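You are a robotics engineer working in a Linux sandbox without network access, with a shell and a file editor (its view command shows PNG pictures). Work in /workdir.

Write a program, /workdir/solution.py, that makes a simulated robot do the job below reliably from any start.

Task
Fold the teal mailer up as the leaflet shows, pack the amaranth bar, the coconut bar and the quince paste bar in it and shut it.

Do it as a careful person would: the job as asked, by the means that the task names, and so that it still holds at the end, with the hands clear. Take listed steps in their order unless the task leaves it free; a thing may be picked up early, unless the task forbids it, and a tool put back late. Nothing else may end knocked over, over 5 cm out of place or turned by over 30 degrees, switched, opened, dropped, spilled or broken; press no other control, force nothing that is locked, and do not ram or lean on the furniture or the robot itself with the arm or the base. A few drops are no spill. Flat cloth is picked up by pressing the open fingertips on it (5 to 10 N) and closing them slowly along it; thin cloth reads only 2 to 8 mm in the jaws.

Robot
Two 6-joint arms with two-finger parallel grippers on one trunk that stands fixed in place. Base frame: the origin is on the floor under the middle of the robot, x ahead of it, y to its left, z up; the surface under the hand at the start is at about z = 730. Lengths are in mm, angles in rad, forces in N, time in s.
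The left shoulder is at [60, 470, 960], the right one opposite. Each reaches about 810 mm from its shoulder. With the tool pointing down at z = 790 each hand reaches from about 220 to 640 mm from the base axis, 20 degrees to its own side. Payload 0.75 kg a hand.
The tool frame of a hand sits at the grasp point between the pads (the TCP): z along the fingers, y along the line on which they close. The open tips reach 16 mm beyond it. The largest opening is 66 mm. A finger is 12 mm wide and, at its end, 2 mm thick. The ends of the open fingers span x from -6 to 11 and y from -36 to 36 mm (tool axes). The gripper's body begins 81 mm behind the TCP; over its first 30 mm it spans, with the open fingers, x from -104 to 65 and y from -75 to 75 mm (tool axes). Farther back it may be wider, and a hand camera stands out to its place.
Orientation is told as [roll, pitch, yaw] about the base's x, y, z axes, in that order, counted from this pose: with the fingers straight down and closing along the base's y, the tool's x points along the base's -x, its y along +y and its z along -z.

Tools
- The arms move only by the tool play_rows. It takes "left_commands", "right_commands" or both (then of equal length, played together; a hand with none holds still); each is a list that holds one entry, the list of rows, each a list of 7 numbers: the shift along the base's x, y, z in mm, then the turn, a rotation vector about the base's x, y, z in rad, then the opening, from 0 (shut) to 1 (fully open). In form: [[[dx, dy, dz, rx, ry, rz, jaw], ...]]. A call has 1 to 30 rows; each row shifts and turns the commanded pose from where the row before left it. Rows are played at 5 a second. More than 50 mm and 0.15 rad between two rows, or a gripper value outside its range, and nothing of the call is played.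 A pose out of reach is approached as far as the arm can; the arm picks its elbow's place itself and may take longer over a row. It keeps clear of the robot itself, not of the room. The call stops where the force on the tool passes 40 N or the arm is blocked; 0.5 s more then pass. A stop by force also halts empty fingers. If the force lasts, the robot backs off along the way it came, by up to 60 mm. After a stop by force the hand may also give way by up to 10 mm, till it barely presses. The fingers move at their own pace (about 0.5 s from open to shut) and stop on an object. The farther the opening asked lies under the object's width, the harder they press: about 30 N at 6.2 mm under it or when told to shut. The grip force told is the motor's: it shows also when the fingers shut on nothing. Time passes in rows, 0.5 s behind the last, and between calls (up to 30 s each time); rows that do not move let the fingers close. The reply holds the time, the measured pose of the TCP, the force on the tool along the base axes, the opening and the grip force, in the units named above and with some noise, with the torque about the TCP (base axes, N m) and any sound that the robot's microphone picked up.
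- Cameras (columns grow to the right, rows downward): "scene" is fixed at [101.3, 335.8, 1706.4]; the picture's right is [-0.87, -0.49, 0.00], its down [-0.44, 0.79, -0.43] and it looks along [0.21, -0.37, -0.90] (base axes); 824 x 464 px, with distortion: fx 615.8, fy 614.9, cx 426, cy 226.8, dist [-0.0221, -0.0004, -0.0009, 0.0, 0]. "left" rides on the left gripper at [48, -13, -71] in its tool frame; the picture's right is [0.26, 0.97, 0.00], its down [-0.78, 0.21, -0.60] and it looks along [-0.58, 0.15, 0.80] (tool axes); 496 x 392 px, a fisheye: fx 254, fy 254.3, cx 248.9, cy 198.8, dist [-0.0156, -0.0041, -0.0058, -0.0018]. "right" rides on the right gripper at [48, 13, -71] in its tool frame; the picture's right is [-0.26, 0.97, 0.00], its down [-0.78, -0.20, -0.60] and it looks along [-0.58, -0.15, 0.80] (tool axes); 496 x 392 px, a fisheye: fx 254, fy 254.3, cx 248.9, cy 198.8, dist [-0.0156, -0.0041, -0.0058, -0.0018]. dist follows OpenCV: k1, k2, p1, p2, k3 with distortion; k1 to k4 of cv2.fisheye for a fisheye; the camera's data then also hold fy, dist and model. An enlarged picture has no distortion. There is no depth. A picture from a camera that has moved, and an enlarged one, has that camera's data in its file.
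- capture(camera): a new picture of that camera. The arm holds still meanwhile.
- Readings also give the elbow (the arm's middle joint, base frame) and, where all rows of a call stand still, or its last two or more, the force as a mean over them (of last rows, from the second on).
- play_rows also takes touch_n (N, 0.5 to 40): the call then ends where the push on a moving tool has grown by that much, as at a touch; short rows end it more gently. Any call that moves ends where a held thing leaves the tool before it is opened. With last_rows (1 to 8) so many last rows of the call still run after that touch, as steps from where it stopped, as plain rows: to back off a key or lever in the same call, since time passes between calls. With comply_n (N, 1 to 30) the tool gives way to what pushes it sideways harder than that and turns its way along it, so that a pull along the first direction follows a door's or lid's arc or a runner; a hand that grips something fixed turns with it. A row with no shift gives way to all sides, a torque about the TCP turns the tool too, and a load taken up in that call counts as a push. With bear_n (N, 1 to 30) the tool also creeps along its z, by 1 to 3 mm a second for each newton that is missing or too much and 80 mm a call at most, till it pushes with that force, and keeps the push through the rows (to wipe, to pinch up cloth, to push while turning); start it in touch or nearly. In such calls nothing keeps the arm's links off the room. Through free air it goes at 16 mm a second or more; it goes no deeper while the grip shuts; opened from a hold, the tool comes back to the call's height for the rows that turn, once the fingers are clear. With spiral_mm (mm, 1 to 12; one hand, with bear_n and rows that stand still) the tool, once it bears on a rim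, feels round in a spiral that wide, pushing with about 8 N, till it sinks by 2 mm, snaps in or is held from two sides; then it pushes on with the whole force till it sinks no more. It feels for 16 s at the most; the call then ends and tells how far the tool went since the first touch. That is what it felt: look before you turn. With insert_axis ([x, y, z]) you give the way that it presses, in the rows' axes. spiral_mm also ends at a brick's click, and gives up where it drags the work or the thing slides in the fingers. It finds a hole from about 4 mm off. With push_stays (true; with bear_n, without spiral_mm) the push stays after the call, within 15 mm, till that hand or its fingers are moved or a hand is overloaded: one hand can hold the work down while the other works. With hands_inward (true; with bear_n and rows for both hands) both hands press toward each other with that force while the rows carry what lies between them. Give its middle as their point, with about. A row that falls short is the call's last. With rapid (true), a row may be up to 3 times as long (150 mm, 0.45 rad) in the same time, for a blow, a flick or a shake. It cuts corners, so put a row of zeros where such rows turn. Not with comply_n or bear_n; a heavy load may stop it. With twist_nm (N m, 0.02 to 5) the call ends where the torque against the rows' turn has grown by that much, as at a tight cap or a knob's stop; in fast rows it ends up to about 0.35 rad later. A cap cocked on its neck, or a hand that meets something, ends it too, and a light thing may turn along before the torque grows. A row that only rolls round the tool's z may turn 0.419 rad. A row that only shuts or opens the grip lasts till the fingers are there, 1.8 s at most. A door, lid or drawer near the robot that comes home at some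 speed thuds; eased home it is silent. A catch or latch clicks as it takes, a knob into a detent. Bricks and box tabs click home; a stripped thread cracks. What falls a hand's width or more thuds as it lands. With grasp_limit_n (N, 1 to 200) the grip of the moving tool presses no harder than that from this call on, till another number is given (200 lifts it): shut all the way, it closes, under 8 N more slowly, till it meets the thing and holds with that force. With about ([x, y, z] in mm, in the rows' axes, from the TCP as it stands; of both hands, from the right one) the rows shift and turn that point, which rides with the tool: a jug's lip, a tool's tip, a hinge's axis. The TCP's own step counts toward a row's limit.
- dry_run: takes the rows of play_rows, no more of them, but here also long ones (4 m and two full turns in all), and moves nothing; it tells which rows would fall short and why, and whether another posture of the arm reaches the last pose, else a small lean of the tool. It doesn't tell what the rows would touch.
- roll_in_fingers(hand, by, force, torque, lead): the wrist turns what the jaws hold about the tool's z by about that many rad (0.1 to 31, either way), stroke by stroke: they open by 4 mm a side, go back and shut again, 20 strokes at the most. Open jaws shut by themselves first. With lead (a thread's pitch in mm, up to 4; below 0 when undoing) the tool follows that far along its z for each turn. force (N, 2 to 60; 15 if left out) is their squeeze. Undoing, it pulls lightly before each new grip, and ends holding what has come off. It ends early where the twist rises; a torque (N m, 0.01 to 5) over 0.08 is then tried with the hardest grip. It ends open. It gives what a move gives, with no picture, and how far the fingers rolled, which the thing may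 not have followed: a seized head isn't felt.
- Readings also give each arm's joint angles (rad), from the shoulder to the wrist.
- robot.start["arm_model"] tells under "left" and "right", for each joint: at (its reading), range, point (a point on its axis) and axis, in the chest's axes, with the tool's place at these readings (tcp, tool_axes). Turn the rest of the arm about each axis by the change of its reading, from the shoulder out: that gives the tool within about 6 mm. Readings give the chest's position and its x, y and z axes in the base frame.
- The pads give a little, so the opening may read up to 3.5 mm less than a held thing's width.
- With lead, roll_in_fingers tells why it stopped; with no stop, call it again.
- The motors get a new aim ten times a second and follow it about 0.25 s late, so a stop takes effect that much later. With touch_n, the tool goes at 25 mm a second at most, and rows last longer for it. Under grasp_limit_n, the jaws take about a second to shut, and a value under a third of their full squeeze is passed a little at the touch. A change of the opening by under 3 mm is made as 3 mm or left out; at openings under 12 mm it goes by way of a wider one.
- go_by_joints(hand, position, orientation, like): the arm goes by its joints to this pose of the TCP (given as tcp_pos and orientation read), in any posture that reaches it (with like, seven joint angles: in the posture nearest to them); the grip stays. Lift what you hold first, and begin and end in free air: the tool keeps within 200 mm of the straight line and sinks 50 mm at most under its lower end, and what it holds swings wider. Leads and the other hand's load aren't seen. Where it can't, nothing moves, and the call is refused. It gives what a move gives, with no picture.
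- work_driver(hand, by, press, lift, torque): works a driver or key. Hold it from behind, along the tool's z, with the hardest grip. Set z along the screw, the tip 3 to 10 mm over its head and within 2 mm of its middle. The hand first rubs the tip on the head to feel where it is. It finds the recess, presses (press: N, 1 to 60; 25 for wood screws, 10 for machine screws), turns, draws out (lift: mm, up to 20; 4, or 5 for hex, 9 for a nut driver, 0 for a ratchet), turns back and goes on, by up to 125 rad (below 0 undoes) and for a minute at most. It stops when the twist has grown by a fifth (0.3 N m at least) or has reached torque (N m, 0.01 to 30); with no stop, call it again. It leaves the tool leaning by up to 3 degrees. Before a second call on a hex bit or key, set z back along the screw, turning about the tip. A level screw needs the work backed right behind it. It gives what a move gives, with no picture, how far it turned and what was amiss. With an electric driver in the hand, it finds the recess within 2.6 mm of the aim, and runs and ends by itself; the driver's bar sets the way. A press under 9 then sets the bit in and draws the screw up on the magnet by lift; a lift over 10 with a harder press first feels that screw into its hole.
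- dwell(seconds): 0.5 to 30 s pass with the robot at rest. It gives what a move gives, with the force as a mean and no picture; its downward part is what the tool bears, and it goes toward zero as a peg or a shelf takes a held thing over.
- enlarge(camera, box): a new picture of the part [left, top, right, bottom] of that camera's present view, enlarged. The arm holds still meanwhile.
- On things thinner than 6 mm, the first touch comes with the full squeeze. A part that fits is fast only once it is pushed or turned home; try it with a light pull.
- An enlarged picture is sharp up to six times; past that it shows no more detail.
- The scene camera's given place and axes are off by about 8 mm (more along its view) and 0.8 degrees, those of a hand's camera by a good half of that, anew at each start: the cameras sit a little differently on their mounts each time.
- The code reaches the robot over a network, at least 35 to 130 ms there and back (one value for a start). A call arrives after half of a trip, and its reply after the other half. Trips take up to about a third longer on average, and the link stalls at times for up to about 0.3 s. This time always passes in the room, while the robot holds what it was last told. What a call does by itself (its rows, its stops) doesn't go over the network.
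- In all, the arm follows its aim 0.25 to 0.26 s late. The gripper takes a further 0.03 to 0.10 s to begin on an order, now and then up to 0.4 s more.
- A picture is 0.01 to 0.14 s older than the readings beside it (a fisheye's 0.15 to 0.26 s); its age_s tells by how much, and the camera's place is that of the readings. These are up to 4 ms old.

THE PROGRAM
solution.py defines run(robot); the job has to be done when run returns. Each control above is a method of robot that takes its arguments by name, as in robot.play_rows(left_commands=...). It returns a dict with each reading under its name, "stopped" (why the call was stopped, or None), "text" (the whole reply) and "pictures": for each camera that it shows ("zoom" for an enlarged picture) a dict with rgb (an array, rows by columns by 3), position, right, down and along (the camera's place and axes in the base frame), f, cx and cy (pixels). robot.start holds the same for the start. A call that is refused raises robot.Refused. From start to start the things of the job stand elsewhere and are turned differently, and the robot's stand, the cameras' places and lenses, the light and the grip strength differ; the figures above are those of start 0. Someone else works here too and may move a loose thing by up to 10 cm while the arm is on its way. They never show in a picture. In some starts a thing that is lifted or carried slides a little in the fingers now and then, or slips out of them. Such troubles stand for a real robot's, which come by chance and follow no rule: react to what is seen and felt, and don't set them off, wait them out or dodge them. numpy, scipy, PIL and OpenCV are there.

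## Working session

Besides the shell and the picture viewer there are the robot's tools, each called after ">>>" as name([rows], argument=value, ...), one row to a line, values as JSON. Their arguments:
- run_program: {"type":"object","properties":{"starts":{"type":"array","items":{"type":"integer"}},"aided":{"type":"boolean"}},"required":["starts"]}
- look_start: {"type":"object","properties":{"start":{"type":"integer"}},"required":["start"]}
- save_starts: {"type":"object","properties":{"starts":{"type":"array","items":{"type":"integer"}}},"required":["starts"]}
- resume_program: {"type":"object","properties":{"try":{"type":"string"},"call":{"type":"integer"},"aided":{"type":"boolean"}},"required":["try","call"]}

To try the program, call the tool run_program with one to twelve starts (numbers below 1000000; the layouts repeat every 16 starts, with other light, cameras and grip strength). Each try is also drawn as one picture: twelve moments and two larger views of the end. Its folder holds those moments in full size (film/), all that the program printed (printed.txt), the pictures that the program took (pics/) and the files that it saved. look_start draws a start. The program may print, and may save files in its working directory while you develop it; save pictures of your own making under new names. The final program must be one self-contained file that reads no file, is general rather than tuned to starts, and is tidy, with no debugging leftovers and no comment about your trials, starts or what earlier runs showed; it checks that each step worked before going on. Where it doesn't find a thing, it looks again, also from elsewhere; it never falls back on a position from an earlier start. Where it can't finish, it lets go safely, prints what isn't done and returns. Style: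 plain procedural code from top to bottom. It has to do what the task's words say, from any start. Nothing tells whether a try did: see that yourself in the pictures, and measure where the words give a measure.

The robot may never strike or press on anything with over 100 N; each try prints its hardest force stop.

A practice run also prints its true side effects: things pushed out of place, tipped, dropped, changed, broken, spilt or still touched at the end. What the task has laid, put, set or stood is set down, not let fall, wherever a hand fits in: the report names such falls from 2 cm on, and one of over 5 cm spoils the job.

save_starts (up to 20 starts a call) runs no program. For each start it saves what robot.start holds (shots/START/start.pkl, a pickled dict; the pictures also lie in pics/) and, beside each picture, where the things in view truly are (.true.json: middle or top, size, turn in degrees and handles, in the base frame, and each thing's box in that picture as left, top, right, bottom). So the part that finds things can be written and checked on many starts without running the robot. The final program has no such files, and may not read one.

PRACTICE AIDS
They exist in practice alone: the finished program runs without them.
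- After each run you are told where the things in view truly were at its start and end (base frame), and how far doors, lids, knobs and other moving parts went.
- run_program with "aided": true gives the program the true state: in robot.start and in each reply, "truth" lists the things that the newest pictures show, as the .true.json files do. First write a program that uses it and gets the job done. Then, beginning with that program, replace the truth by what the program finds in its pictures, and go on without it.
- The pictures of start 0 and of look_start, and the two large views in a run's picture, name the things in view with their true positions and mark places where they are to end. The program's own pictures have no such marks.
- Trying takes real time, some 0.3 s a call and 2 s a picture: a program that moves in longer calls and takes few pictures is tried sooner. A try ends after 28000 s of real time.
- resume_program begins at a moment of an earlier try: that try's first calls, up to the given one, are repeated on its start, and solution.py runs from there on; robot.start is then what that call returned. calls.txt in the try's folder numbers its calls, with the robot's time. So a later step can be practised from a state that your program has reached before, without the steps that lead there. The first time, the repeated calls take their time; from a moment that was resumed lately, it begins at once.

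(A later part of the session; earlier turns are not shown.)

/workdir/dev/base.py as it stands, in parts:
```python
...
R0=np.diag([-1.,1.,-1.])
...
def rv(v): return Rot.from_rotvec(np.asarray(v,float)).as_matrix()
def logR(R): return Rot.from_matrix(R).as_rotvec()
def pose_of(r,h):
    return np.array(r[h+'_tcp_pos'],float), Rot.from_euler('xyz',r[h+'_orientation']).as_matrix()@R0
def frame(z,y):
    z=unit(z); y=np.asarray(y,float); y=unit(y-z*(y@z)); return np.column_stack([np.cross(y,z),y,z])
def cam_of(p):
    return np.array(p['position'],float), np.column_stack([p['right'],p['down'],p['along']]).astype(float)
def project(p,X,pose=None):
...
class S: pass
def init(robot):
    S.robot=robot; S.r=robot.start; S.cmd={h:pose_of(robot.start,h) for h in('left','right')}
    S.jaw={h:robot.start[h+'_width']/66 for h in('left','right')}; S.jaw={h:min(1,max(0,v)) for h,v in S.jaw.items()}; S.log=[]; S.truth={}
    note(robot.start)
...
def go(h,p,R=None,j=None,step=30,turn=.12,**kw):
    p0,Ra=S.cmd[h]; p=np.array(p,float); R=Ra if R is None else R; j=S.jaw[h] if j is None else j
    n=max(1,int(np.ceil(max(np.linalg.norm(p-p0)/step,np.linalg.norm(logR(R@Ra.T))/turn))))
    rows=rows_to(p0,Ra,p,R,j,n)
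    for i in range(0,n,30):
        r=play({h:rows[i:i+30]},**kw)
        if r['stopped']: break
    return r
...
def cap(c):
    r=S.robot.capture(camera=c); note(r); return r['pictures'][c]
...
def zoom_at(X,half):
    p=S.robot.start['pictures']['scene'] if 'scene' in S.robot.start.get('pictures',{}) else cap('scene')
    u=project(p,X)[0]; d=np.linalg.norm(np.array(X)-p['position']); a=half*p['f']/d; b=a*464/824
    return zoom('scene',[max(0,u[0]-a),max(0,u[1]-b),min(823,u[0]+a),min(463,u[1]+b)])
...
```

View /tmp/a.png

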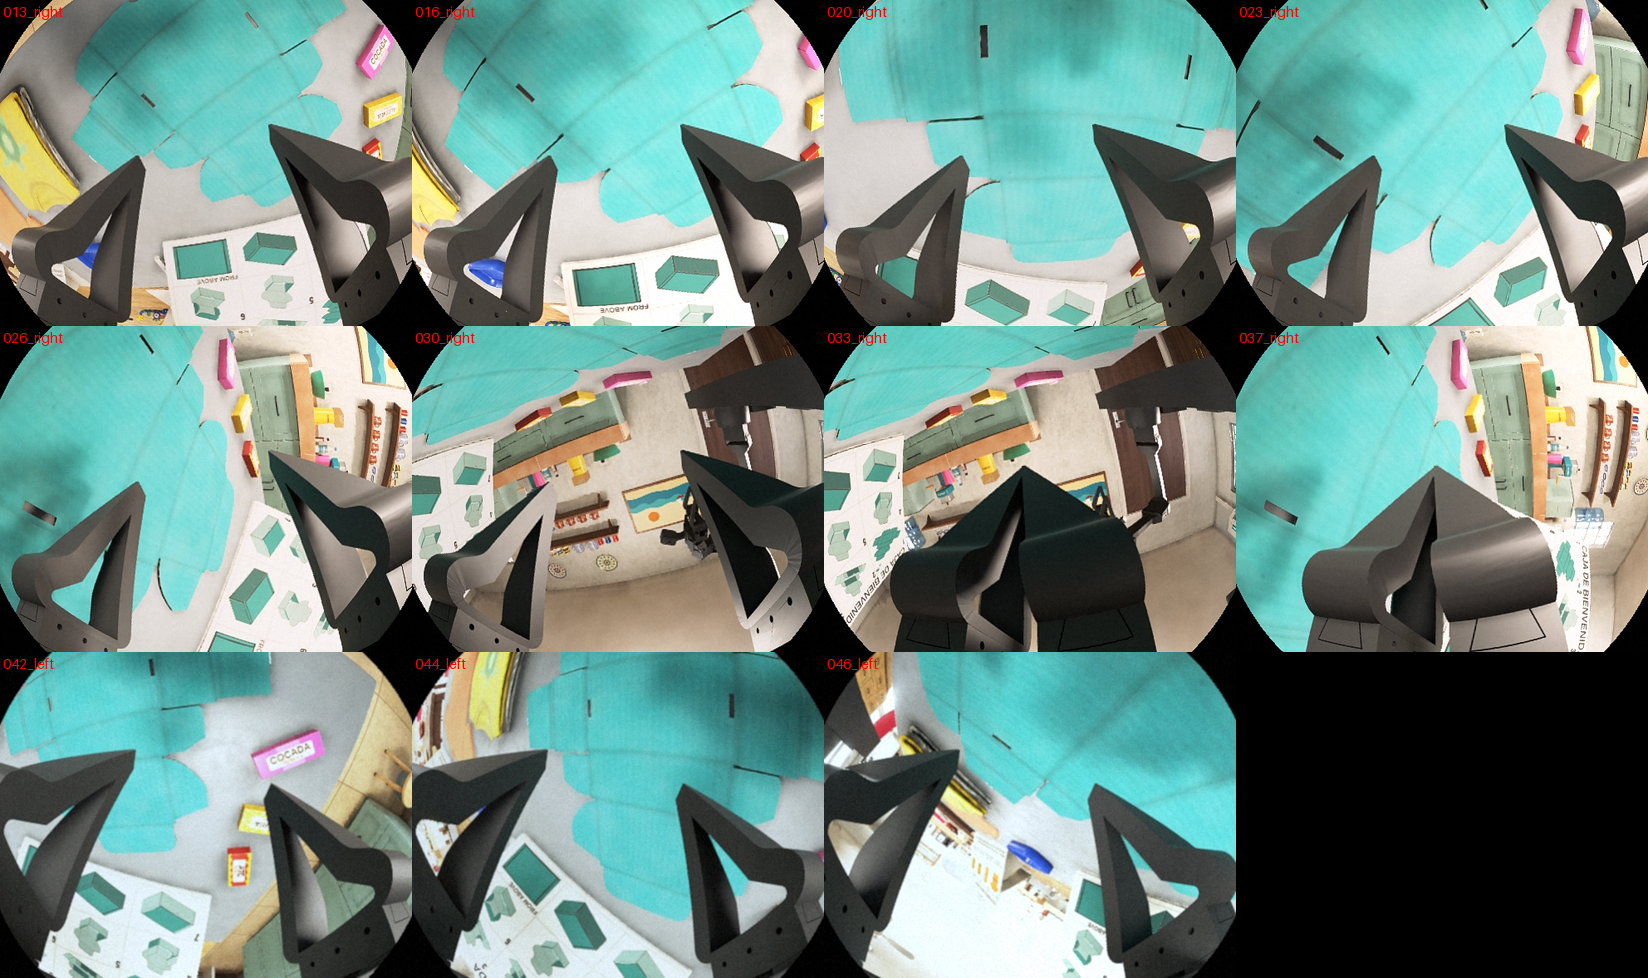

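```bash
cd /workdir; cat > dev/model.py <<'E'
def _mir(pts): return pts+[(-x,y) for x,y in pts[::-1]]
def _panels():
    P={}
    P['base']=(None,None,None,_mir([(83.3,-51.5),(83.3,51.5)]))
    P['front']=('base',(0,-51.5),(-1,0),_mir([(1,-99.2),(6,-100.8),(9.4,-104.4),(11.2,-110.1),(80.3,-110.1),(80.3,-51.5)]))
    P['back']=('base',(0,51.5),(1,0),_mir([(80.3,51.5),(80.3,110.6)]))
    P['lid']=('back',(0,110.6),(1,0),_mir([(72.6,110.6),(72.6,210)]))
    P['tuck']=('lid',(0,210),(1,0),_mir([(67.5,210),(67.5,241.4),(65.9,249.3),(61,256.6),(54.2,261.2),(45.7,262.9)]))
    for n,s in(('R',1),('L',-1)):
        def f(pts): return [(s*x,y) for x,y in pts][::s]
        ax=(0,-s)
        P['outer'+n]=('base',(s*83.3,0),ax,f([(83.3,-51.6),(89,-53),(142.4,-53),(142.4,53),(89,53),(83.3,51.6)]))
        P['top'+n]=('outer'+n,(s*142.4,0),ax,f([(142.4,-48.7),(149.2,-48.4),(149.2,48.4),(142.4,48.7)]))
        P['inner'+n]=('top'+n,(s*149.2,0),ax,f([(149.2,-48.4),(205.6,-45.5),(205.6,45.5),(149.2,48.4)]))
        P['fear'+n]=('front',(s*79.9,0),ax,f([(79.9,-108),(101.8,-106.8),(127,-92.4),(127,-59),(122.8,-54.7),(79.9,-54.7)]))
        P['bear'+n]=('back',(s*79.9,0),ax,f([(79.9,54.7),(122.8,54.7),(127,59),(127,92.4),(101.8,106.8),(79.9,108)]))
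        P['wing'+n]=('lid',(s*72.1,0),ax,f([(72.1,113.4),(80,114.4),(85.8,116.7),(96.6,123.6),(105.8,132.6),(114,143),(121.9,155.6),(121.9,186),(72.1,204.2)]))
    return P
PANELS=_panels()
def panel_frames(ang):
    T={}
    for n,(par,piv,ax,_) in PANELS.items():
        if par is None: T[n]=(np.eye(3),np.zeros(3)); continue
        R=rv(np.array([*ax,0.])*np.radians(ang.get(n,0))); p=np.array([*piv,0.])
        Rp,tp=T[par]; T[n]=(Rp@R,Rp@(p-R@p)+tp)
    return T
def inside(poly,q):
    poly=np.asarray(poly); a=poly[None]; b=np.roll(poly,-1,0)[None]; x=q[:,:1]; y=q[:,1:2]
    c=((a[...,1]>y)!=(b[...,1]>y))&(x<(b[...,0]-a[...,0])*(y-a[...,1])/(b[...,1]-a[...,1]+1e-12)+a[...,0])
    return c.sum(1)%2==1
def flat_edges(step=5):
    pts=[];nrm=[]
    for n,(_,_,_,poly) in PANELS.items():
        poly=np.array(poly,float)
        for a,b in zip(poly,np.roll(poly,-1,0)):
            L=np.linalg.norm(b-a)
            if L<4: continue
            d=(b-a)/L; k=max(1,int(L/step))
            for t in (np.arange(k)+.5)/k: pts.append(a+(b-a)*t); nrm.append((d[1],-d[0]))
    pts=np.array(pts); nrm=np.array(nrm); ok=np.ones(len(pts),bool)
    for n,(_,_,_,poly) in PANELS.items():
        for g in(1.2,3,6): ok&=~inside(poly,pts+nrm*g)
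    return pts[ok],nrm[ok]
def tealness(rgb):
    f=cv2.GaussianBlur(rgb.astype(np.float32),(0,0),.7); r,g,b=f[...,0],f[...,1],f[...,2]
    return (np.minimum(g,b*1.15)-r)/(g+25), f.max(2)
def sample(im,u):
    return cv2.remap(im,u[...,0].astype(np.float32),u[...,1].astype(np.float32),cv2.INTER_LINEAR,borderValue=float('nan'))
def fit_flat(p,pose,prior=(15,.08),ranges=(25,16,10,6,4,3,3),dbg=False):
    """pose: camera in blank frame (z=0 mid card)"""
    E,N=flat_edges(); E=np.column_stack([E,np.full(len(E),.4)]); N=np.column_stack([N,0*N[:,0]])
    f=cv2.GaussianBlur(p['rgb'].astype(np.float32),(0,0),.6); ch=f[...,1]*.6+f[...,2]*.4-f[...,0]; T,V=tealness(p['rgb'])
    t0,Rr=pose; x=np.zeros(6)
    def P(x): return t0+x[:3], rv(x[3:])@Rr
    for rg in ranges:
        u=project(p,E,P(x)); n=project(p,E+N*.5,P(x))-u; tg=project(p,E+np.cross(N,[0,0,1])*.5,P(x))-u
        tg/=np.linalg.norm(tg,axis=1)[:,None]; n=n-tg*(n*tg).sum(1)[:,None]; n/=np.linalg.norm(n,axis=1)[:,None]
        s=np.arange(-rg-3,rg+3.1,.5); U=u[:,None]+n[:,None]*s[None,:,None]
        c=sample(ch,U); tt=sample(T,U); v=sample(V,U); k=5
        sc=np.nan_to_num(c[:,:-2*k]-c[:,2*k:],nan=-1); good=(tt[:,:-2*k]>.2)&(tt[:,2*k:]<.15)&(v[:,2*k:]>.5*v[:,:-2*k])
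        g=np.nan_to_num(c[:,k-1:-k-1]-c[:,k+1:len(s)-k+1]); sc=np.where(good,g*np.exp(-.5*(s[k:-k]/rg/1.2)**2),0)
        i=sc.argmax(1); ok=(sc.max(1)>3)&(i>0)&(i<sc.shape[1]-1); i=np.clip(i,1,sc.shape[1]-2); a=np.arange(len(i))
        g0,g1,g2=g[a,i-1],g[a,i],g[a,i+1]; off=s[k:-k][i]+.5*np.clip(.5*(g0-g2)/np.minimum(g0-2*g1+g2,-1e-6),-1,1)
        tgt=(u+n*off[:,None])[ok]; nn=n[ok]; EE=E[ok]
        def res(x): return ((project(p,EE,P(x))-tgt)*nn).sum(1)
        for it in range(4):
            r=res(x); J=np.column_stack([(res(x+d)-r)/e for d,e in zip(np.diag([.01]*3+[1e-4]*3),[.01]*3+[1e-4]*3)])
            w=1/(1+(r/(rg/5))**2); Wp=np.diag([prior[0]**-2]*3+[prior[1]**-2]*3)
            H=(J.T*w)@J/2+Wp; x=x-np.linalg.solve(H,(J.T*w)@r/2+Wp@x)
    r=res(x)
    if dbg:
        im=p['rgb'].copy()
        for q in project(p,E,P(x)): cv2.circle(im,tuple(np.round(q).astype(int)),1,(255,0,0),-1)
        for q in tgt: im[int(round(q[1])),int(round(q[0]))]=(255,255,0)
        return P(x),(int((abs(r)<1.5).sum()),np.median(abs(r)),np.sqrt(np.diag(np.linalg.inv(H)))),im
    return P(x),(int((abs(r)<1.5).sum()),np.median(abs(r)),np.sqrt(np.diag(np.linalg.inv(H))))
CAM={'left':(np.array([48,-13,-71.]),np.array([[.26,.97,0],[-.78,.21,-.6],[-.58,.15,.8]]).T)}
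E
cat > dev/t1.py <<'E'
exec(open('/workdir/dev/base.py').read()); exec(open('/workdir/dev/model.py').read())
np.set_printoptions(precision=2,suppress=True,linewidth=200)
pics,log,truth=pickle.load(open('runs/003_start3/e1.pkl','rb'))
m=truth['teal mailer']; a=np.radians(-67.8); M=rv([0,0,a]); c=np.array([*m['centre'][:2],731.])
ims=[]
for p in pics:
    if p.get('model')!='fisheye': continue
    t,R=cam_of(p); u,_,vt=np.linalg.svd(R); R=u@vt
    (t1,R1),q,im=fit_flat(p,(M.T@(t-c),M.T@R),dbg=True); ims.append(im)
    t1=M@t1+c; R1=M@R1
    tip=t+R@[0,-5,99]; tip1=t1+R1@[0,-5,99]
    print(q[0],round(q[1],2),q[2][:3],'cam',t1-t,'rot',np.degrees(logR(R1@R.T)),'in cam',np.degrees(logR(R.T@R1)),'tip',tip1-tip)
ims+= [ims[0]*0]*(12-len(ims))
cv2.imwrite('/tmp/a.png',np.vstack([np.hstack(ims[i:i+4]) for i in(0,4,8)])[...,::-1])
E
python3 dev/t1.py
```

```text
187 0.12 [1.47 0.85 0.5 ] cam [-8.3   2.93  1.65] rot [ 1.88 -0.05 -1.46] in cam [0.44 0.6  2.26] tip [-8.57  4.3   1.25]
170 0.16 [0.93 0.54 0.35] cam [-8.89  6.2   1.99] rot [ 1.78 -0.08 -1.66] in cam [0.38 0.41 2.37] tip [-9.17  7.25  1.64]
124 0.21 [1.03 0.41 0.47] cam [-9.37  2.22 -1.51] rot [ 1.51 -0.14 -2.17] in cam [-0.8  -0.21  2.51] tip [-8.26  2.54 -0.75]
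124 0.1 [1.32 0.43 0.67] cam [-5.77  5.09  0.56] rot [ 0.17 -0.43 -1.54] in cam [-1.12 -0.22  1.13] tip [-4.28  3.92  1.05]
134 0.12 [1.86 0.98 0.98] cam [-5.72  3.41  1.93] rot [-1.18  0.42 -1.76] in cam [-1.75 -1.21  0.36] tip [-3.86  0.84  0.08]
139 0.13 [1.41 1.69 1.03] cam [-3.97 -3.25 -8.1 ] rot [-0.68  1.73 -1.9 ] in cam [ 0.19 -2.49  0.9 ] tip [-0.05 -3.46 -9.7 ]
141 0.12 [1.29 1.6  0.95] cam [-3.25 -3.06 -8.31] rot [-0.45  0.84 -1.55] in cam [ 0.03 -1.81  0.22] tip [-0.31 -3.26 -9.28]
65 0.33 [2.84 2.63 3.89] cam [3.18 3.95 2.36] rot [-0.55  0.35  0.17] in cam [ 0.13 -0.64 -0.15] tip [2.7  3.69 1.35]
142 0.25 [1.31 1.06 1.23] cam [ 6.31 11.49  4.13] rot [-1.26  2.55  1.65] in cam [ 2.78  0.55 -1.66] tip [ 2.19 11.14  1.54]
158 0.17 [1.32 0.62 1.1 ] cam [12.71 10.69  1.88] rot [-0.61  2.4   1.83] in cam [ 1.06  1.45 -2.5 ] tip [10.6  11.56  0.03]
107 0.13 [1.47 2.38 0.68] cam [13.56  6.39  5.06] rot [-0.77  2.38  3.1 ] in cam [-0.97  2.12 -3.23] tip [16.81  8.21  4.46]
```

View /tmp/a.png

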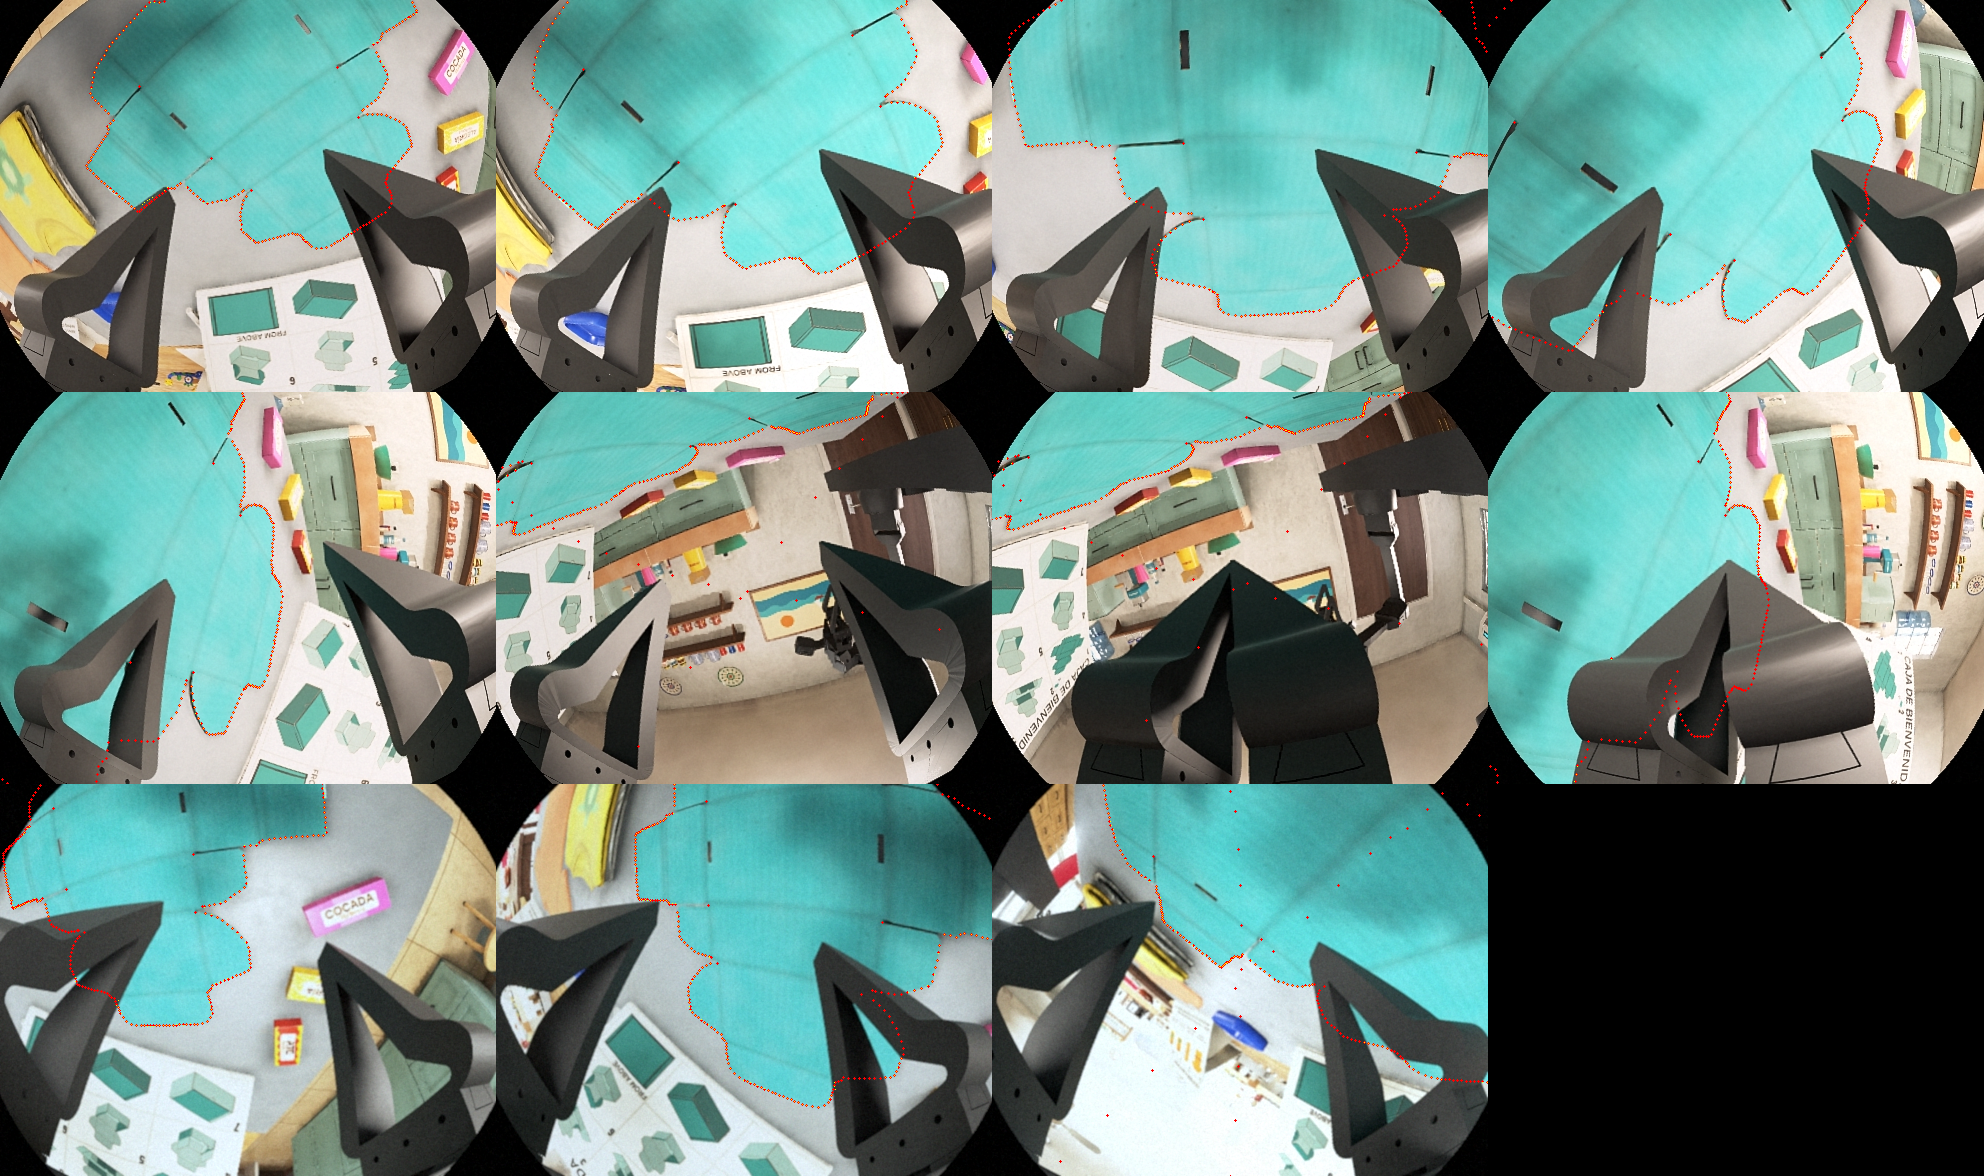

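```bash
cd /workdir; cat > dev/t2.py <<'E'
exec(open('/workdir/dev/base.py').read()); exec(open('/workdir/dev/model.py').read())
np.set_printoptions(precision=4,suppress=True,linewidth=200)
for h in('left','right'):
    ts=[];Rs=[]
    for s in range(16):
        d=pickle.load(open(f'shots/{s}/start.pkl','rb')); p=d['pictures'][h]
        t,R=cam_of(p); tp,Rt=pose_of(d,h); ts.append(Rt.T@(t-tp)); Rs.append(Rt.T@R)
    print(h,np.mean(ts,0),np.std(ts,0)); print(np.mean(Rs,0),np.std(Rs,0).max())
    print([ (pickle.load(open(f'shots/{s}/start.pkl','rb'))['pictures'][h]['cx']) for s in range(4)])
ims=[]
for s in range(8):
    d=pickle.load(open(f'shots/{s}/start.pkl','rb')); p=d['pictures']['right']
    im=cv2.resize(p['rgb'][120:260,120:400],None,fx=3,fy=3,interpolation=cv2.INTER_CUBIC)
    for q in project(p,np.array([[x,y,16] for x in(-6,0,6,11) for y in(-33,33)]),(np.mean(ts,0),np.mean(Rs,0))):
        cv2.circle(im,tuple(np.round((q-[120,120]+.5)*3).astype(int)),2,(255,0,0),-1)
    ims.append(im)
cv2.imwrite('/tmp/a.png',np.vstack([np.hstack(ims[i:i+2]) for i in(0,2,4)])[...,::-1])
E
python3 dev/t2.py
```

```text
left [ 48.1467 -12.6244 -70.6334] [0.2372 0.3497 0.1614]
[[ 0.2563 -0.7757 -0.5767]
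 [ 0.9666  0.2056  0.153 ]
 [-0.0002 -0.5966  0.8025]] 0.0010834373079494461
[248.9, 248.9, 248.9, 248.9]
right [ 48.2348  12.9046 -70.5321] [0.7367 0.9668 0.2033]
[[-0.2555 -0.776  -0.5767]
 [ 0.9668 -0.2051 -0.1522]
 [-0.0002 -0.5965  0.8026]] 0.0012160254247674308
[248.9, 248.9, 248.9, 248.9]
```

View /tmp/a.png

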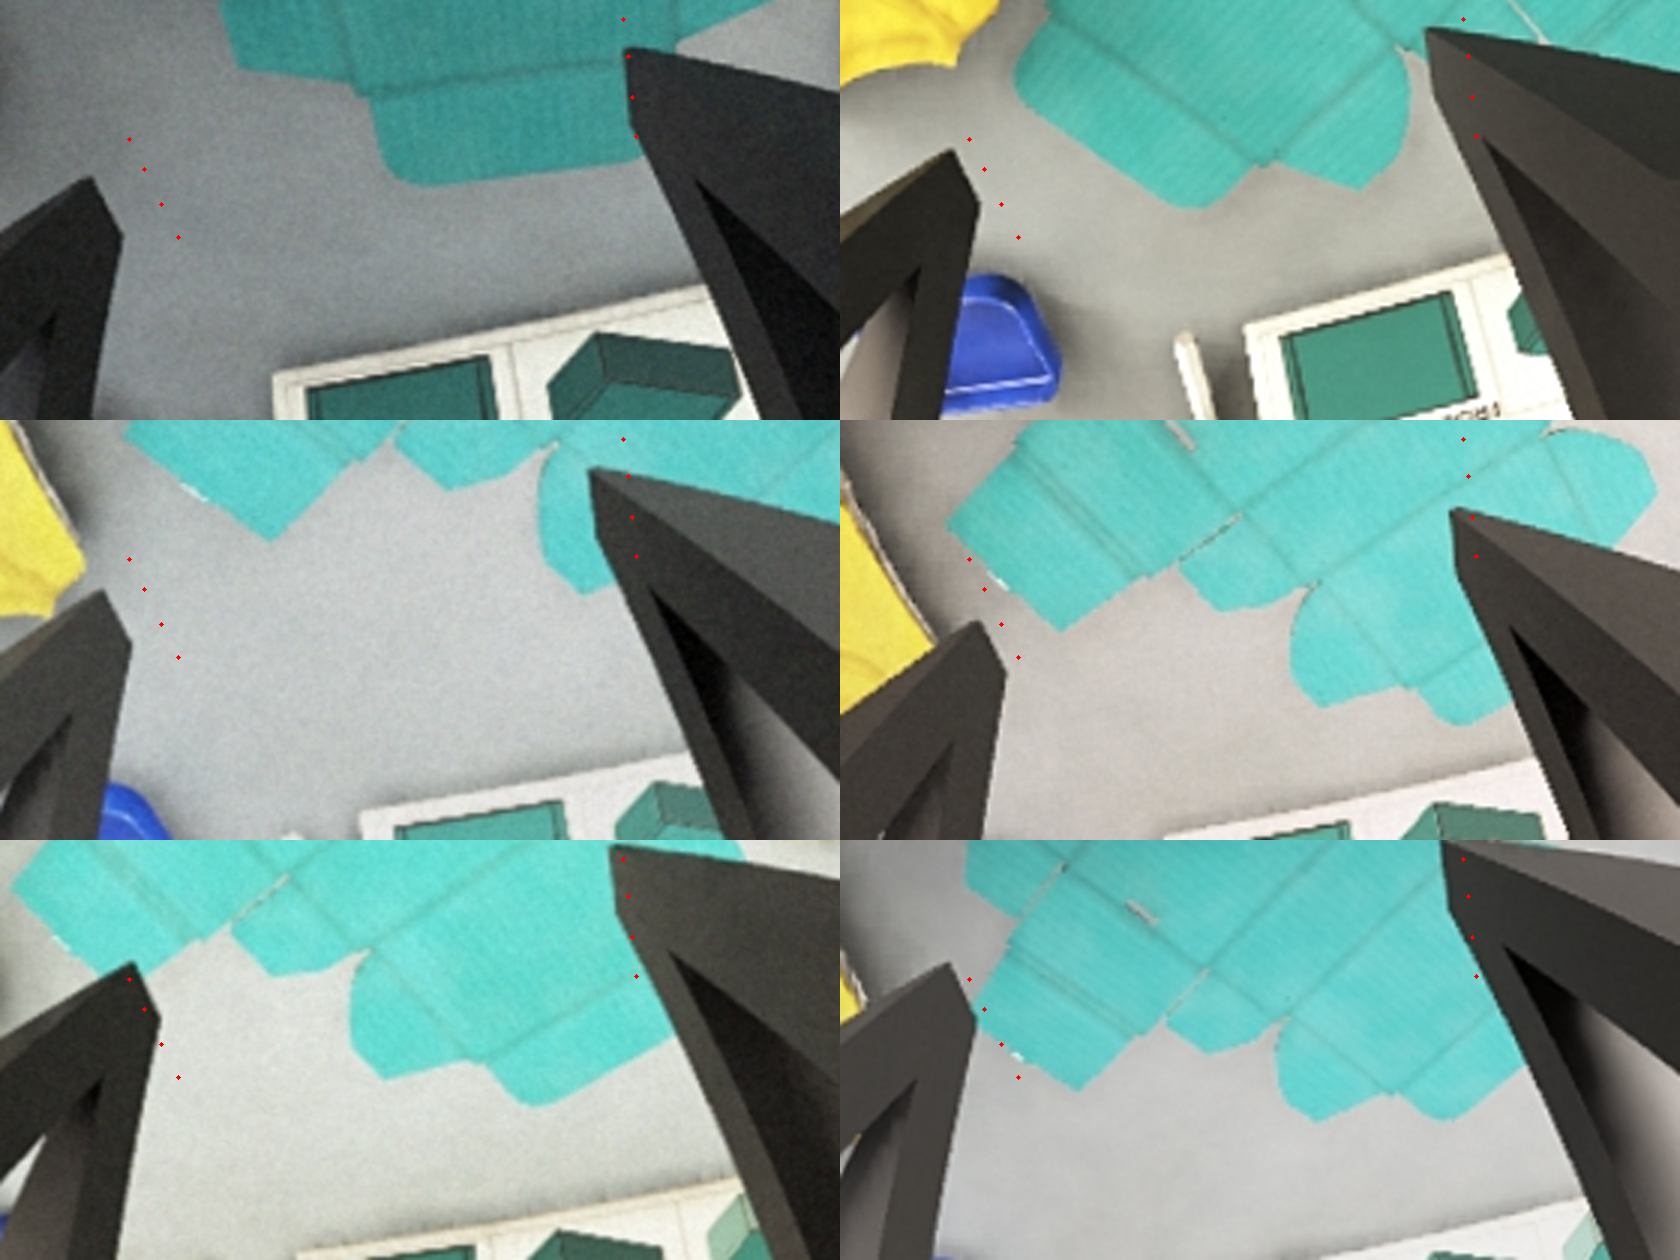

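```bash
cd /workdir; cat > dev/t3.py <<'E'
exec(open('/workdir/dev/base.py').read()); exec(open('/workdir/dev/model.py').read())
from scipy.optimize import least_squares
np.set_printoptions(precision=3,suppress=True,linewidth=200)
def mount0(h):
    s=1 if h=='left' else -1
    R=np.array([[.2559*s,-.7758,-.5767],[.9667,.2054*s,.1526*s],[0,-.5966,.8025]]); u,_,vt=np.linalg.svd(R)
    return np.array([48.2,-12.75*s,-70.6]),u@vt
def fpts(g,w):
    xa,xb,za,t,d1x,d1y,d2x,d2y,g0=g; P=[];D=[]
    for s in(1,-1):
        y=w/2+g0
        for a in np.linspace(2,36,18): P.append([xa+d1x*a,s*(y+t+d1y*a),za-a]); D.append([d1x,s*d1y,-1])
        for a in np.linspace(.15,.85,7): P.append([xa+(xb-xa)*a,s*y,za]); D.append([1,0,0])
        for a in np.linspace(2,44,18): P.append([xb-d2x*a,s*(y+d2y*a),za-a]); D.append([d2x,-s*d2y,1])
    P=np.array(P); D=np.array(D); C=np.repeat([[3,w/2+4,0],[3,-w/2-4,0]],43,0)
    return P,D,C
def cpose(h,x):
    t,R=mount0(h); return t+x[:3],rv(x[3:])@R
data=[]
for s in range(16):
    d=pickle.load(open(f'shots/{s}/start.pkl','rb'))
    for h in('left','right'): data.append([h,d['pictures'][h],d[h+'_width'],len(data)])
pics,log,truth=pickle.load(open('runs/003_start3/e1.pkl','rb'))
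fp=[p for p in pics if p.get('model')=='fisheye']
data.append(['right',fp[6],0.,7]); data.append(['right',fp[7],0.,7]); data.append(['right',fp[0],65.9,7])
g=np.array([8,-2,16,2,.3,.35,.3,0,0.]); X=np.zeros((32,6))
def normals(p,g,w,pose):
    P,D,C=fpts(g,w); u=project(p,P,pose); tg=project(p,P+D*.1,pose)-u; tg/=np.linalg.norm(tg,axis=1)[:,None]
    n=np.column_stack([tg[:,1],-tg[:,0]]); c=np.repeat([u[:43].mean(0),u[43:].mean(0)],43,0); n*=np.sign(((u-c)*n).sum(1))[:,None]
    return u,n
def gray(p): return np.log(cv2.GaussianBlur(p['rgb'].astype(np.float32).max(2),(0,0),.6)+30)
# coarse
for h,p,w,k in data[:32]:
    G=gray(p); best=None
    for dx in np.arange(-10,10.1,1):
        for dy in np.arange(-10,10.1,1):
            x=np.r_[mount0(h)[1]@[dx,dy,0],0,0,0]; u,n=normals(p,g,w,cpose(h,x))
            sc=np.nansum(np.clip(sample(G,(u+3*n)[None])-sample(G,(u-3*n)[None]),-.5,.5))
            if best is None or sc>best[0]: best=(sc,x)
    X[k]=best[1]
for rg in(10,7,5,3,2,2):
    obs=[]
    for h,p,w,k in data:
        G=cv2.GaussianBlur(p['rgb'].astype(np.float32).max(2),(0,0),.6); u,n=normals(p,g,w,cpose(h,X[k])); s=np.arange(-rg-1,rg+1.1,.5)
        c=sample(G,u[:,None]+n[:,None]*s[None,:,None]); gr=np.nan_to_num(c[:,2:]-c[:,:-2]); i=np.clip(gr.argmax(1),1,gr.shape[1]-2); a=np.arange(len(i))
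        g0,g1,g2=gr[a,i-1],gr[a,i],gr[a,i+1]; off=s[1:-1][i]+.5*np.clip(.5*(g0-g2)/np.minimum(g0-2*g1+g2,-1e-6),-1,1)
        ok=g1>8
        if w<10: ok[18:43]=False; ok[61:]=False
        obs.append((u+n*off[:,None],n,ok))
    def res(v):
        g=v[:9]; X=v[9:].reshape(-1,6); r=[]
        for (h,p,w,k),(tg,n,ok) in zip(data,obs):
            r.append(((project(p,fpts(g,w)[0],cpose(h,X[k]))-tg)*n).sum(1)*ok)
        return np.concatenate(r+[(X/[3,3,3,.005,.005,.005]).ravel()*.3])
    sp=np.zeros((len(data)*86+192,9+192),bool); sp[:len(data)*86,:9]=1
    for i,d in enumerate(data): sp[i*86:i*86+86,9+d[3]*6:15+d[3]*6]=1
    sp[len(data)*86:,9:]=np.eye(192)
    o=least_squares(res,np.r_[g,X.ravel()],loss='cauchy',f_scale=max(.7,rg/5),x_scale=np.r_[[1,1,1,1,.03,.03,.03,.03,1],np.tile([1,1,1,.005,.005,.005],32)],jac_sparsity=sp,max_nfev=40)
    g=o.x[:9]; X=o.x[9:].reshape(-1,6); print(g,np.median(abs(o.fun[o.fun!=0])))
print(X[:8],X.mean(0),X.std(0))
ims=[]
for h,p,w,k in [data[i] for i in(0,1,4,7,32,33)]:
    im=cv2.resize(p['rgb'][100:300,100:400],None,fx=2,fy=2,interpolation=cv2.INTER_CUBIC)
    for q in project(p,fpts(g,w)[0],cpose(h,X[k])): cv2.circle(im,tuple(np.round((q-[100,100]+.25)*2).astype(int)),1,(255,0,0),-1)
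    ims.append(im)
cv2.imwrite('/tmp/a.png',np.vstack([np.hstack(ims[i:i+3]) for i in(0,3)])[...,::-1])
E
time python3 dev/t3.py
```

```text
[ 8.973 -0.793 15.94   3.059  0.223  0.393  0.334  0.082 -0.617] 0.5898458220342981
[ 8.943 -0.316 15.859  3.495  0.211  0.408  0.343  0.091 -0.847] 0.44351875003798713
[ 9.026 -0.025 15.746  3.47   0.21   0.411  0.348  0.093 -0.974] 0.3462612717887046
[ 9.052  0.179 15.707  3.423  0.211  0.412  0.351  0.094 -1.064] 0.29347062387284717
[ 9.162  0.206 15.521  3.402  0.208  0.414  0.353  0.094 -1.064] 0.2557730446560622
[ 9.219  0.219 15.331  3.358  0.207  0.416  0.355  0.095 -1.091] 0.24958917186202578
[[-0.585 -0.557  0.03   0.001  0.    -0.008]
 [-0.2    6.285  1.37  -0.001  0.     0.006]
 [-1.51  -3.722  0.076  0.    -0.    -0.007]
 [-0.819  4.353 -0.44   0.     0.     0.003]
 [-0.263  0.511  0.976 -0.     0.001  0.   ]
 [ 0.52   5.019  3.066  0.001 -0.     0.001]
 [-3.834  4.555 -1.534  0.002  0.    -0.001]
 [ 6.736  2.465  2.544 -0.001  0.    -0.   ]] [ 0.485  1.26   0.567 -0.    -0.    -0.   ] [3.184 3.028 1.85  0.002 0.001 0.004]
real	0m27.377s
user	0m27.408s
sys	0m0.104s
```

View /tmp/a.png

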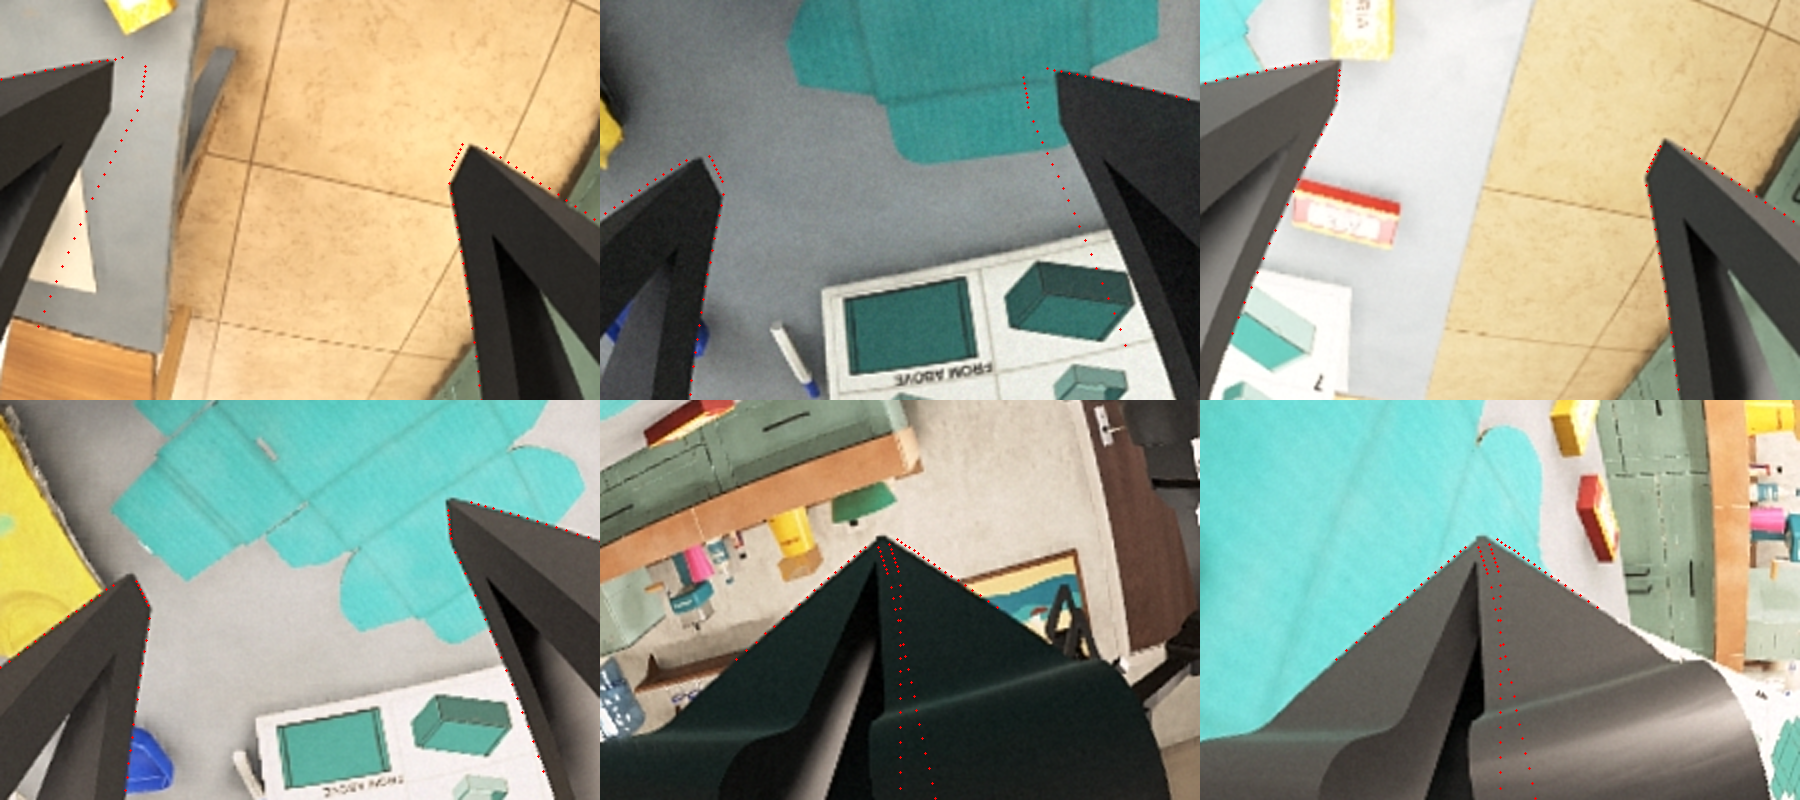

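```bash
cd /workdir; cat > dev/hand.py <<'E'
FG=[9.2,0.2,15.5,3.36,.207,.416,.355,.095,-1.09]
def mount0(h):
    s=1 if h=='left' else -1
    R=np.array([[.2559*s,-.7758,-.5767],[.9667,.2054*s,.1526*s],[0,-.5966,.8025]]); u,_,vt=np.linalg.svd(R)
    return np.array([48.2,-12.75*s,-70.6]),u@vt
def fpts(g,w):
    xa,xb,za,t,d1x,d1y,d2x,d2y,g0=g; P=[];D=[]
    for s in(1,-1):
        y=w/2+g0
        for a in np.linspace(2,36,18): P.append([xa+d1x*a,s*(y+t+d1y*a),za-a]); D.append([d1x,s*d1y,-1])
        for a in np.linspace(.15,.85,7): P.append([xa+(xb-xa)*a,s*y,za]); D.append([1,0,0])
        for a in np.linspace(2,44,18): P.append([xb-d2x*a,s*(y+d2y*a),za-a]); D.append([d2x,-s*d2y,1])
    return np.array(P),np.array(D)
def cpose(h,x):
    t,R=mount0(h); return t+x[:3],rv(x[3:])@R
def fit_mount(h,p,w):
    from scipy.optimize import least_squares
    P,D=fpts(FG,w)
    def normals(x):
        pose=cpose(h,x); u=project(p,P,pose); tg=project(p,P+D*.1,pose)-u; tg/=np.linalg.norm(tg,axis=1)[:,None]
        n=np.column_stack([tg[:,1],-tg[:,0]]); c=np.repeat([u[:43].mean(0),u[43:].mean(0)],43,0); n*=np.sign(((u-c)*n).sum(1))[:,None]
        return u,n
    V=cv2.GaussianBlur(p['rgb'].astype(np.float32).max(2),(0,0),.6); G=np.log(V+30); best=None
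    for dz in(-9,-4.5,0,4.5,9):
      for dx in np.arange(-10,10.1,1.25):
        for dy in np.arange(-10,10.1,1.25):
            x=np.r_[mount0(h)[1]@[dx,dy,dz],0,0,0]; u,n=normals(x)
            sc=np.nansum(np.clip(sample(G,(u+3*n)[None])-sample(G,(u-3*n)[None]),-.5,.5))
            if best is None or sc>best[0]: best=(sc,x)
    x=best[1]
    for rg in(7,4,2,2):
        u,n=normals(x); s=np.arange(-rg-1,rg+1.1,.5)
        c=sample(V,u[:,None]+n[:,None]*s[None,:,None]); gr=np.nan_to_num(c[:,2:]-c[:,:-2]); i=np.clip(gr.argmax(1),1,gr.shape[1]-2); a=np.arange(len(i))
        g0,g1,g2=gr[a,i-1],gr[a,i],gr[a,i+1]; off=s[1:-1][i]+.5*np.clip(.5*(g0-g2)/np.minimum(g0-2*g1+g2,-1e-6),-1,1); ok=g1>8; tg=u+n*off[:,None]
        o=least_squares(lambda x:np.r_[((project(p,P,cpose(h,x))-tg)*n).sum(1)*ok,x/[4,4,4,.004,.004,.004]*.5],x,loss='cauchy',f_scale=max(.7,rg/5),x_scale=[1,1,1,.005,.005,.005]); x=o.x
    print('mount',h,x[:3].round(1),np.degrees(x[3:]).round(2),np.median(abs(o.fun[:86])).round(2))
    return cpose(h,x)
E
cat > dev/exp.py <<'E'
np.set_printoptions(precision=1,suppress=True,linewidth=200)
TIP=np.array([4.7,0,15.5])
def set_blank():
    m=S.truth['teal mailer']; S.M=rv([0,0,np.radians(m['yaw'])]); S.c=np.array([*m['centre'][:2],731.])
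def true_pose(h):
    p,R=pose_of(S.r,h); dp,dR=S.corr[h]; return p+dp,dR@R
def look(h,pr=True):
    pic=cap(h); p,R=true_pose(h); tm,Rm=S.mount[h]
    (t1,R1),q=fit_flat(pic,(S.M.T@(p+R@tm-S.c),S.M.T@R@Rm)); t1=S.M@t1+S.c; Rt=S.M@R1@Rm.T; pt=t1-Rt@tm
    p0,Rr=pose_of(S.r,h); S.corr[h]=(pt-p0,Rt@Rr.T)
    if pr: print('look',h,q[0],round(q[1],2),q[2][:3],'corr',pt-p0,np.degrees(logR(Rt@Rr.T)))
def tipB(h,off=TIP):
    p,R=true_pose(h); return S.M.T@(p+R@off-S.c)
def orient(h,zB,yB):
    best=None
    for s in(1,-1):
        R=S.M@frame(zB,np.array(yB)*s); a=np.linalg.norm(logR(R@S.cmd[h][1].T))
        if best is None or a<best[0]: best=(a,R)
    return best[1]
def goB(h,q,R=None,j=None,off=TIP,fix=0,**kw):
    dp,dR=S.corr[h]; R=S.Rw[h] if R is None else R; S.Rw[h]=R
    p=S.c+S.M@np.array(q,float)-R@off-dp
    r=go(h,p,dR.T@R,j,**kw)
    for i in range(fix):
        e=S.M@(np.array(q,float)-tipB(h,off))
        if np.linalg.norm(e)<1: break
        r=go(h,S.cmd[h][0]+e)
    return r
def relB(h,d,**kw): return go(h,S.cmd[h][0]+S.M@np.array(d,float),**kw)
def sb(h,tag='',off=TIP):
    p,R=pose_of(S.r,h); print(tag,h[0],'tip',tipB(h,off),'lag',S.M.T@(S.cmd[h][0]-p),'F',S.M.T@np.array(S.r[h+'_ft_force']),'w',S.r[h+'_width'])
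SHORT={'back wall':'back','front wall':'front','lid':'lid','tuck flap':'tuck'}
for _a,_b in(('left','L'),('right','R')):
    for _c,_d in(('outer wall','outer'),('wall top','top'),('inner wall','inner'),('front ear','fear'),('back ear','bear'),('lid wing','wing')): SHORT[_a+' '+_c]=_d+_b
def angles(tag=''):
    m=S.truth['teal mailer']
    print(tag,'|',m['centre'],m['yaw'],m['tilt'],{SHORT[k[12:]]:t['now'] for k,t in S.truth.items() if 'now' in t and k[12:] in SHORT and abs(t['now'])>.4})
def setup(robot):
    init(robot); set_blank(); S.corr={h:(np.zeros(3),np.eye(3)) for h in S.cmd}; S.Rw={h:R0 for h in S.cmd}
    S.mount={h:fit_mount(h,robot.start['pictures'][h],robot.start[h+'_width']) for h in S.cmd}
def snap(q,half=130,tag=''):
    zoom_at(S.c+S.M@np.array(q,float),half); angles(tag)
E
cat > dev/e2.py <<'E'
def run(robot):
    setup(robot)
    L,Rr='left','right'
    go(Rr,[330,-330,950])
    goB(L,[-30,0,60],orient(L,[.5,0,-1],[0,1,0]),0); look(L); goB(L,[-30,0,12],fix=2); sb(L)
    relB(L,[0,0,-25],step=3,touch_n=4); sb(L,'touch'); relB(L,[0,0,-8]); sb(L,'press')
    R=orient(Rr,[-1,0,-1],[0,0,1]); s=-np.sign(R[2,1]); off=TIP+[0,s*11,0]
    goB(Rr,[220,25,50],R,.3,off); look(Rr); goB(Rr,[220,25,10],off=off,fix=2); look(Rr); sb(Rr,'',off)
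    relB(Rr,[0,0,-25],step=2,touch_n=3); sb(Rr,'touch',off); look(Rr); sb(Rr,'',off)
    for i in range(6):
        relB(Rr,[-4,0,0]); sb(Rr,'in',off)
    look(Rr); sb(Rr,'',off); snap([150,0,0])
    for i in range(5):
        relB(Rr,[-2,0,4]); sb(Rr,'up',off); snap([150,0,0])
    cap(Rr)
E
cat > dev/mk.sh <<'E'
cd /workdir; cat dev/base.py dev/model.py dev/hand.py dev/exp.py dev/$1.py > solution.py
E
sh dev/mk.sh e2
```

```text
(no output)
```

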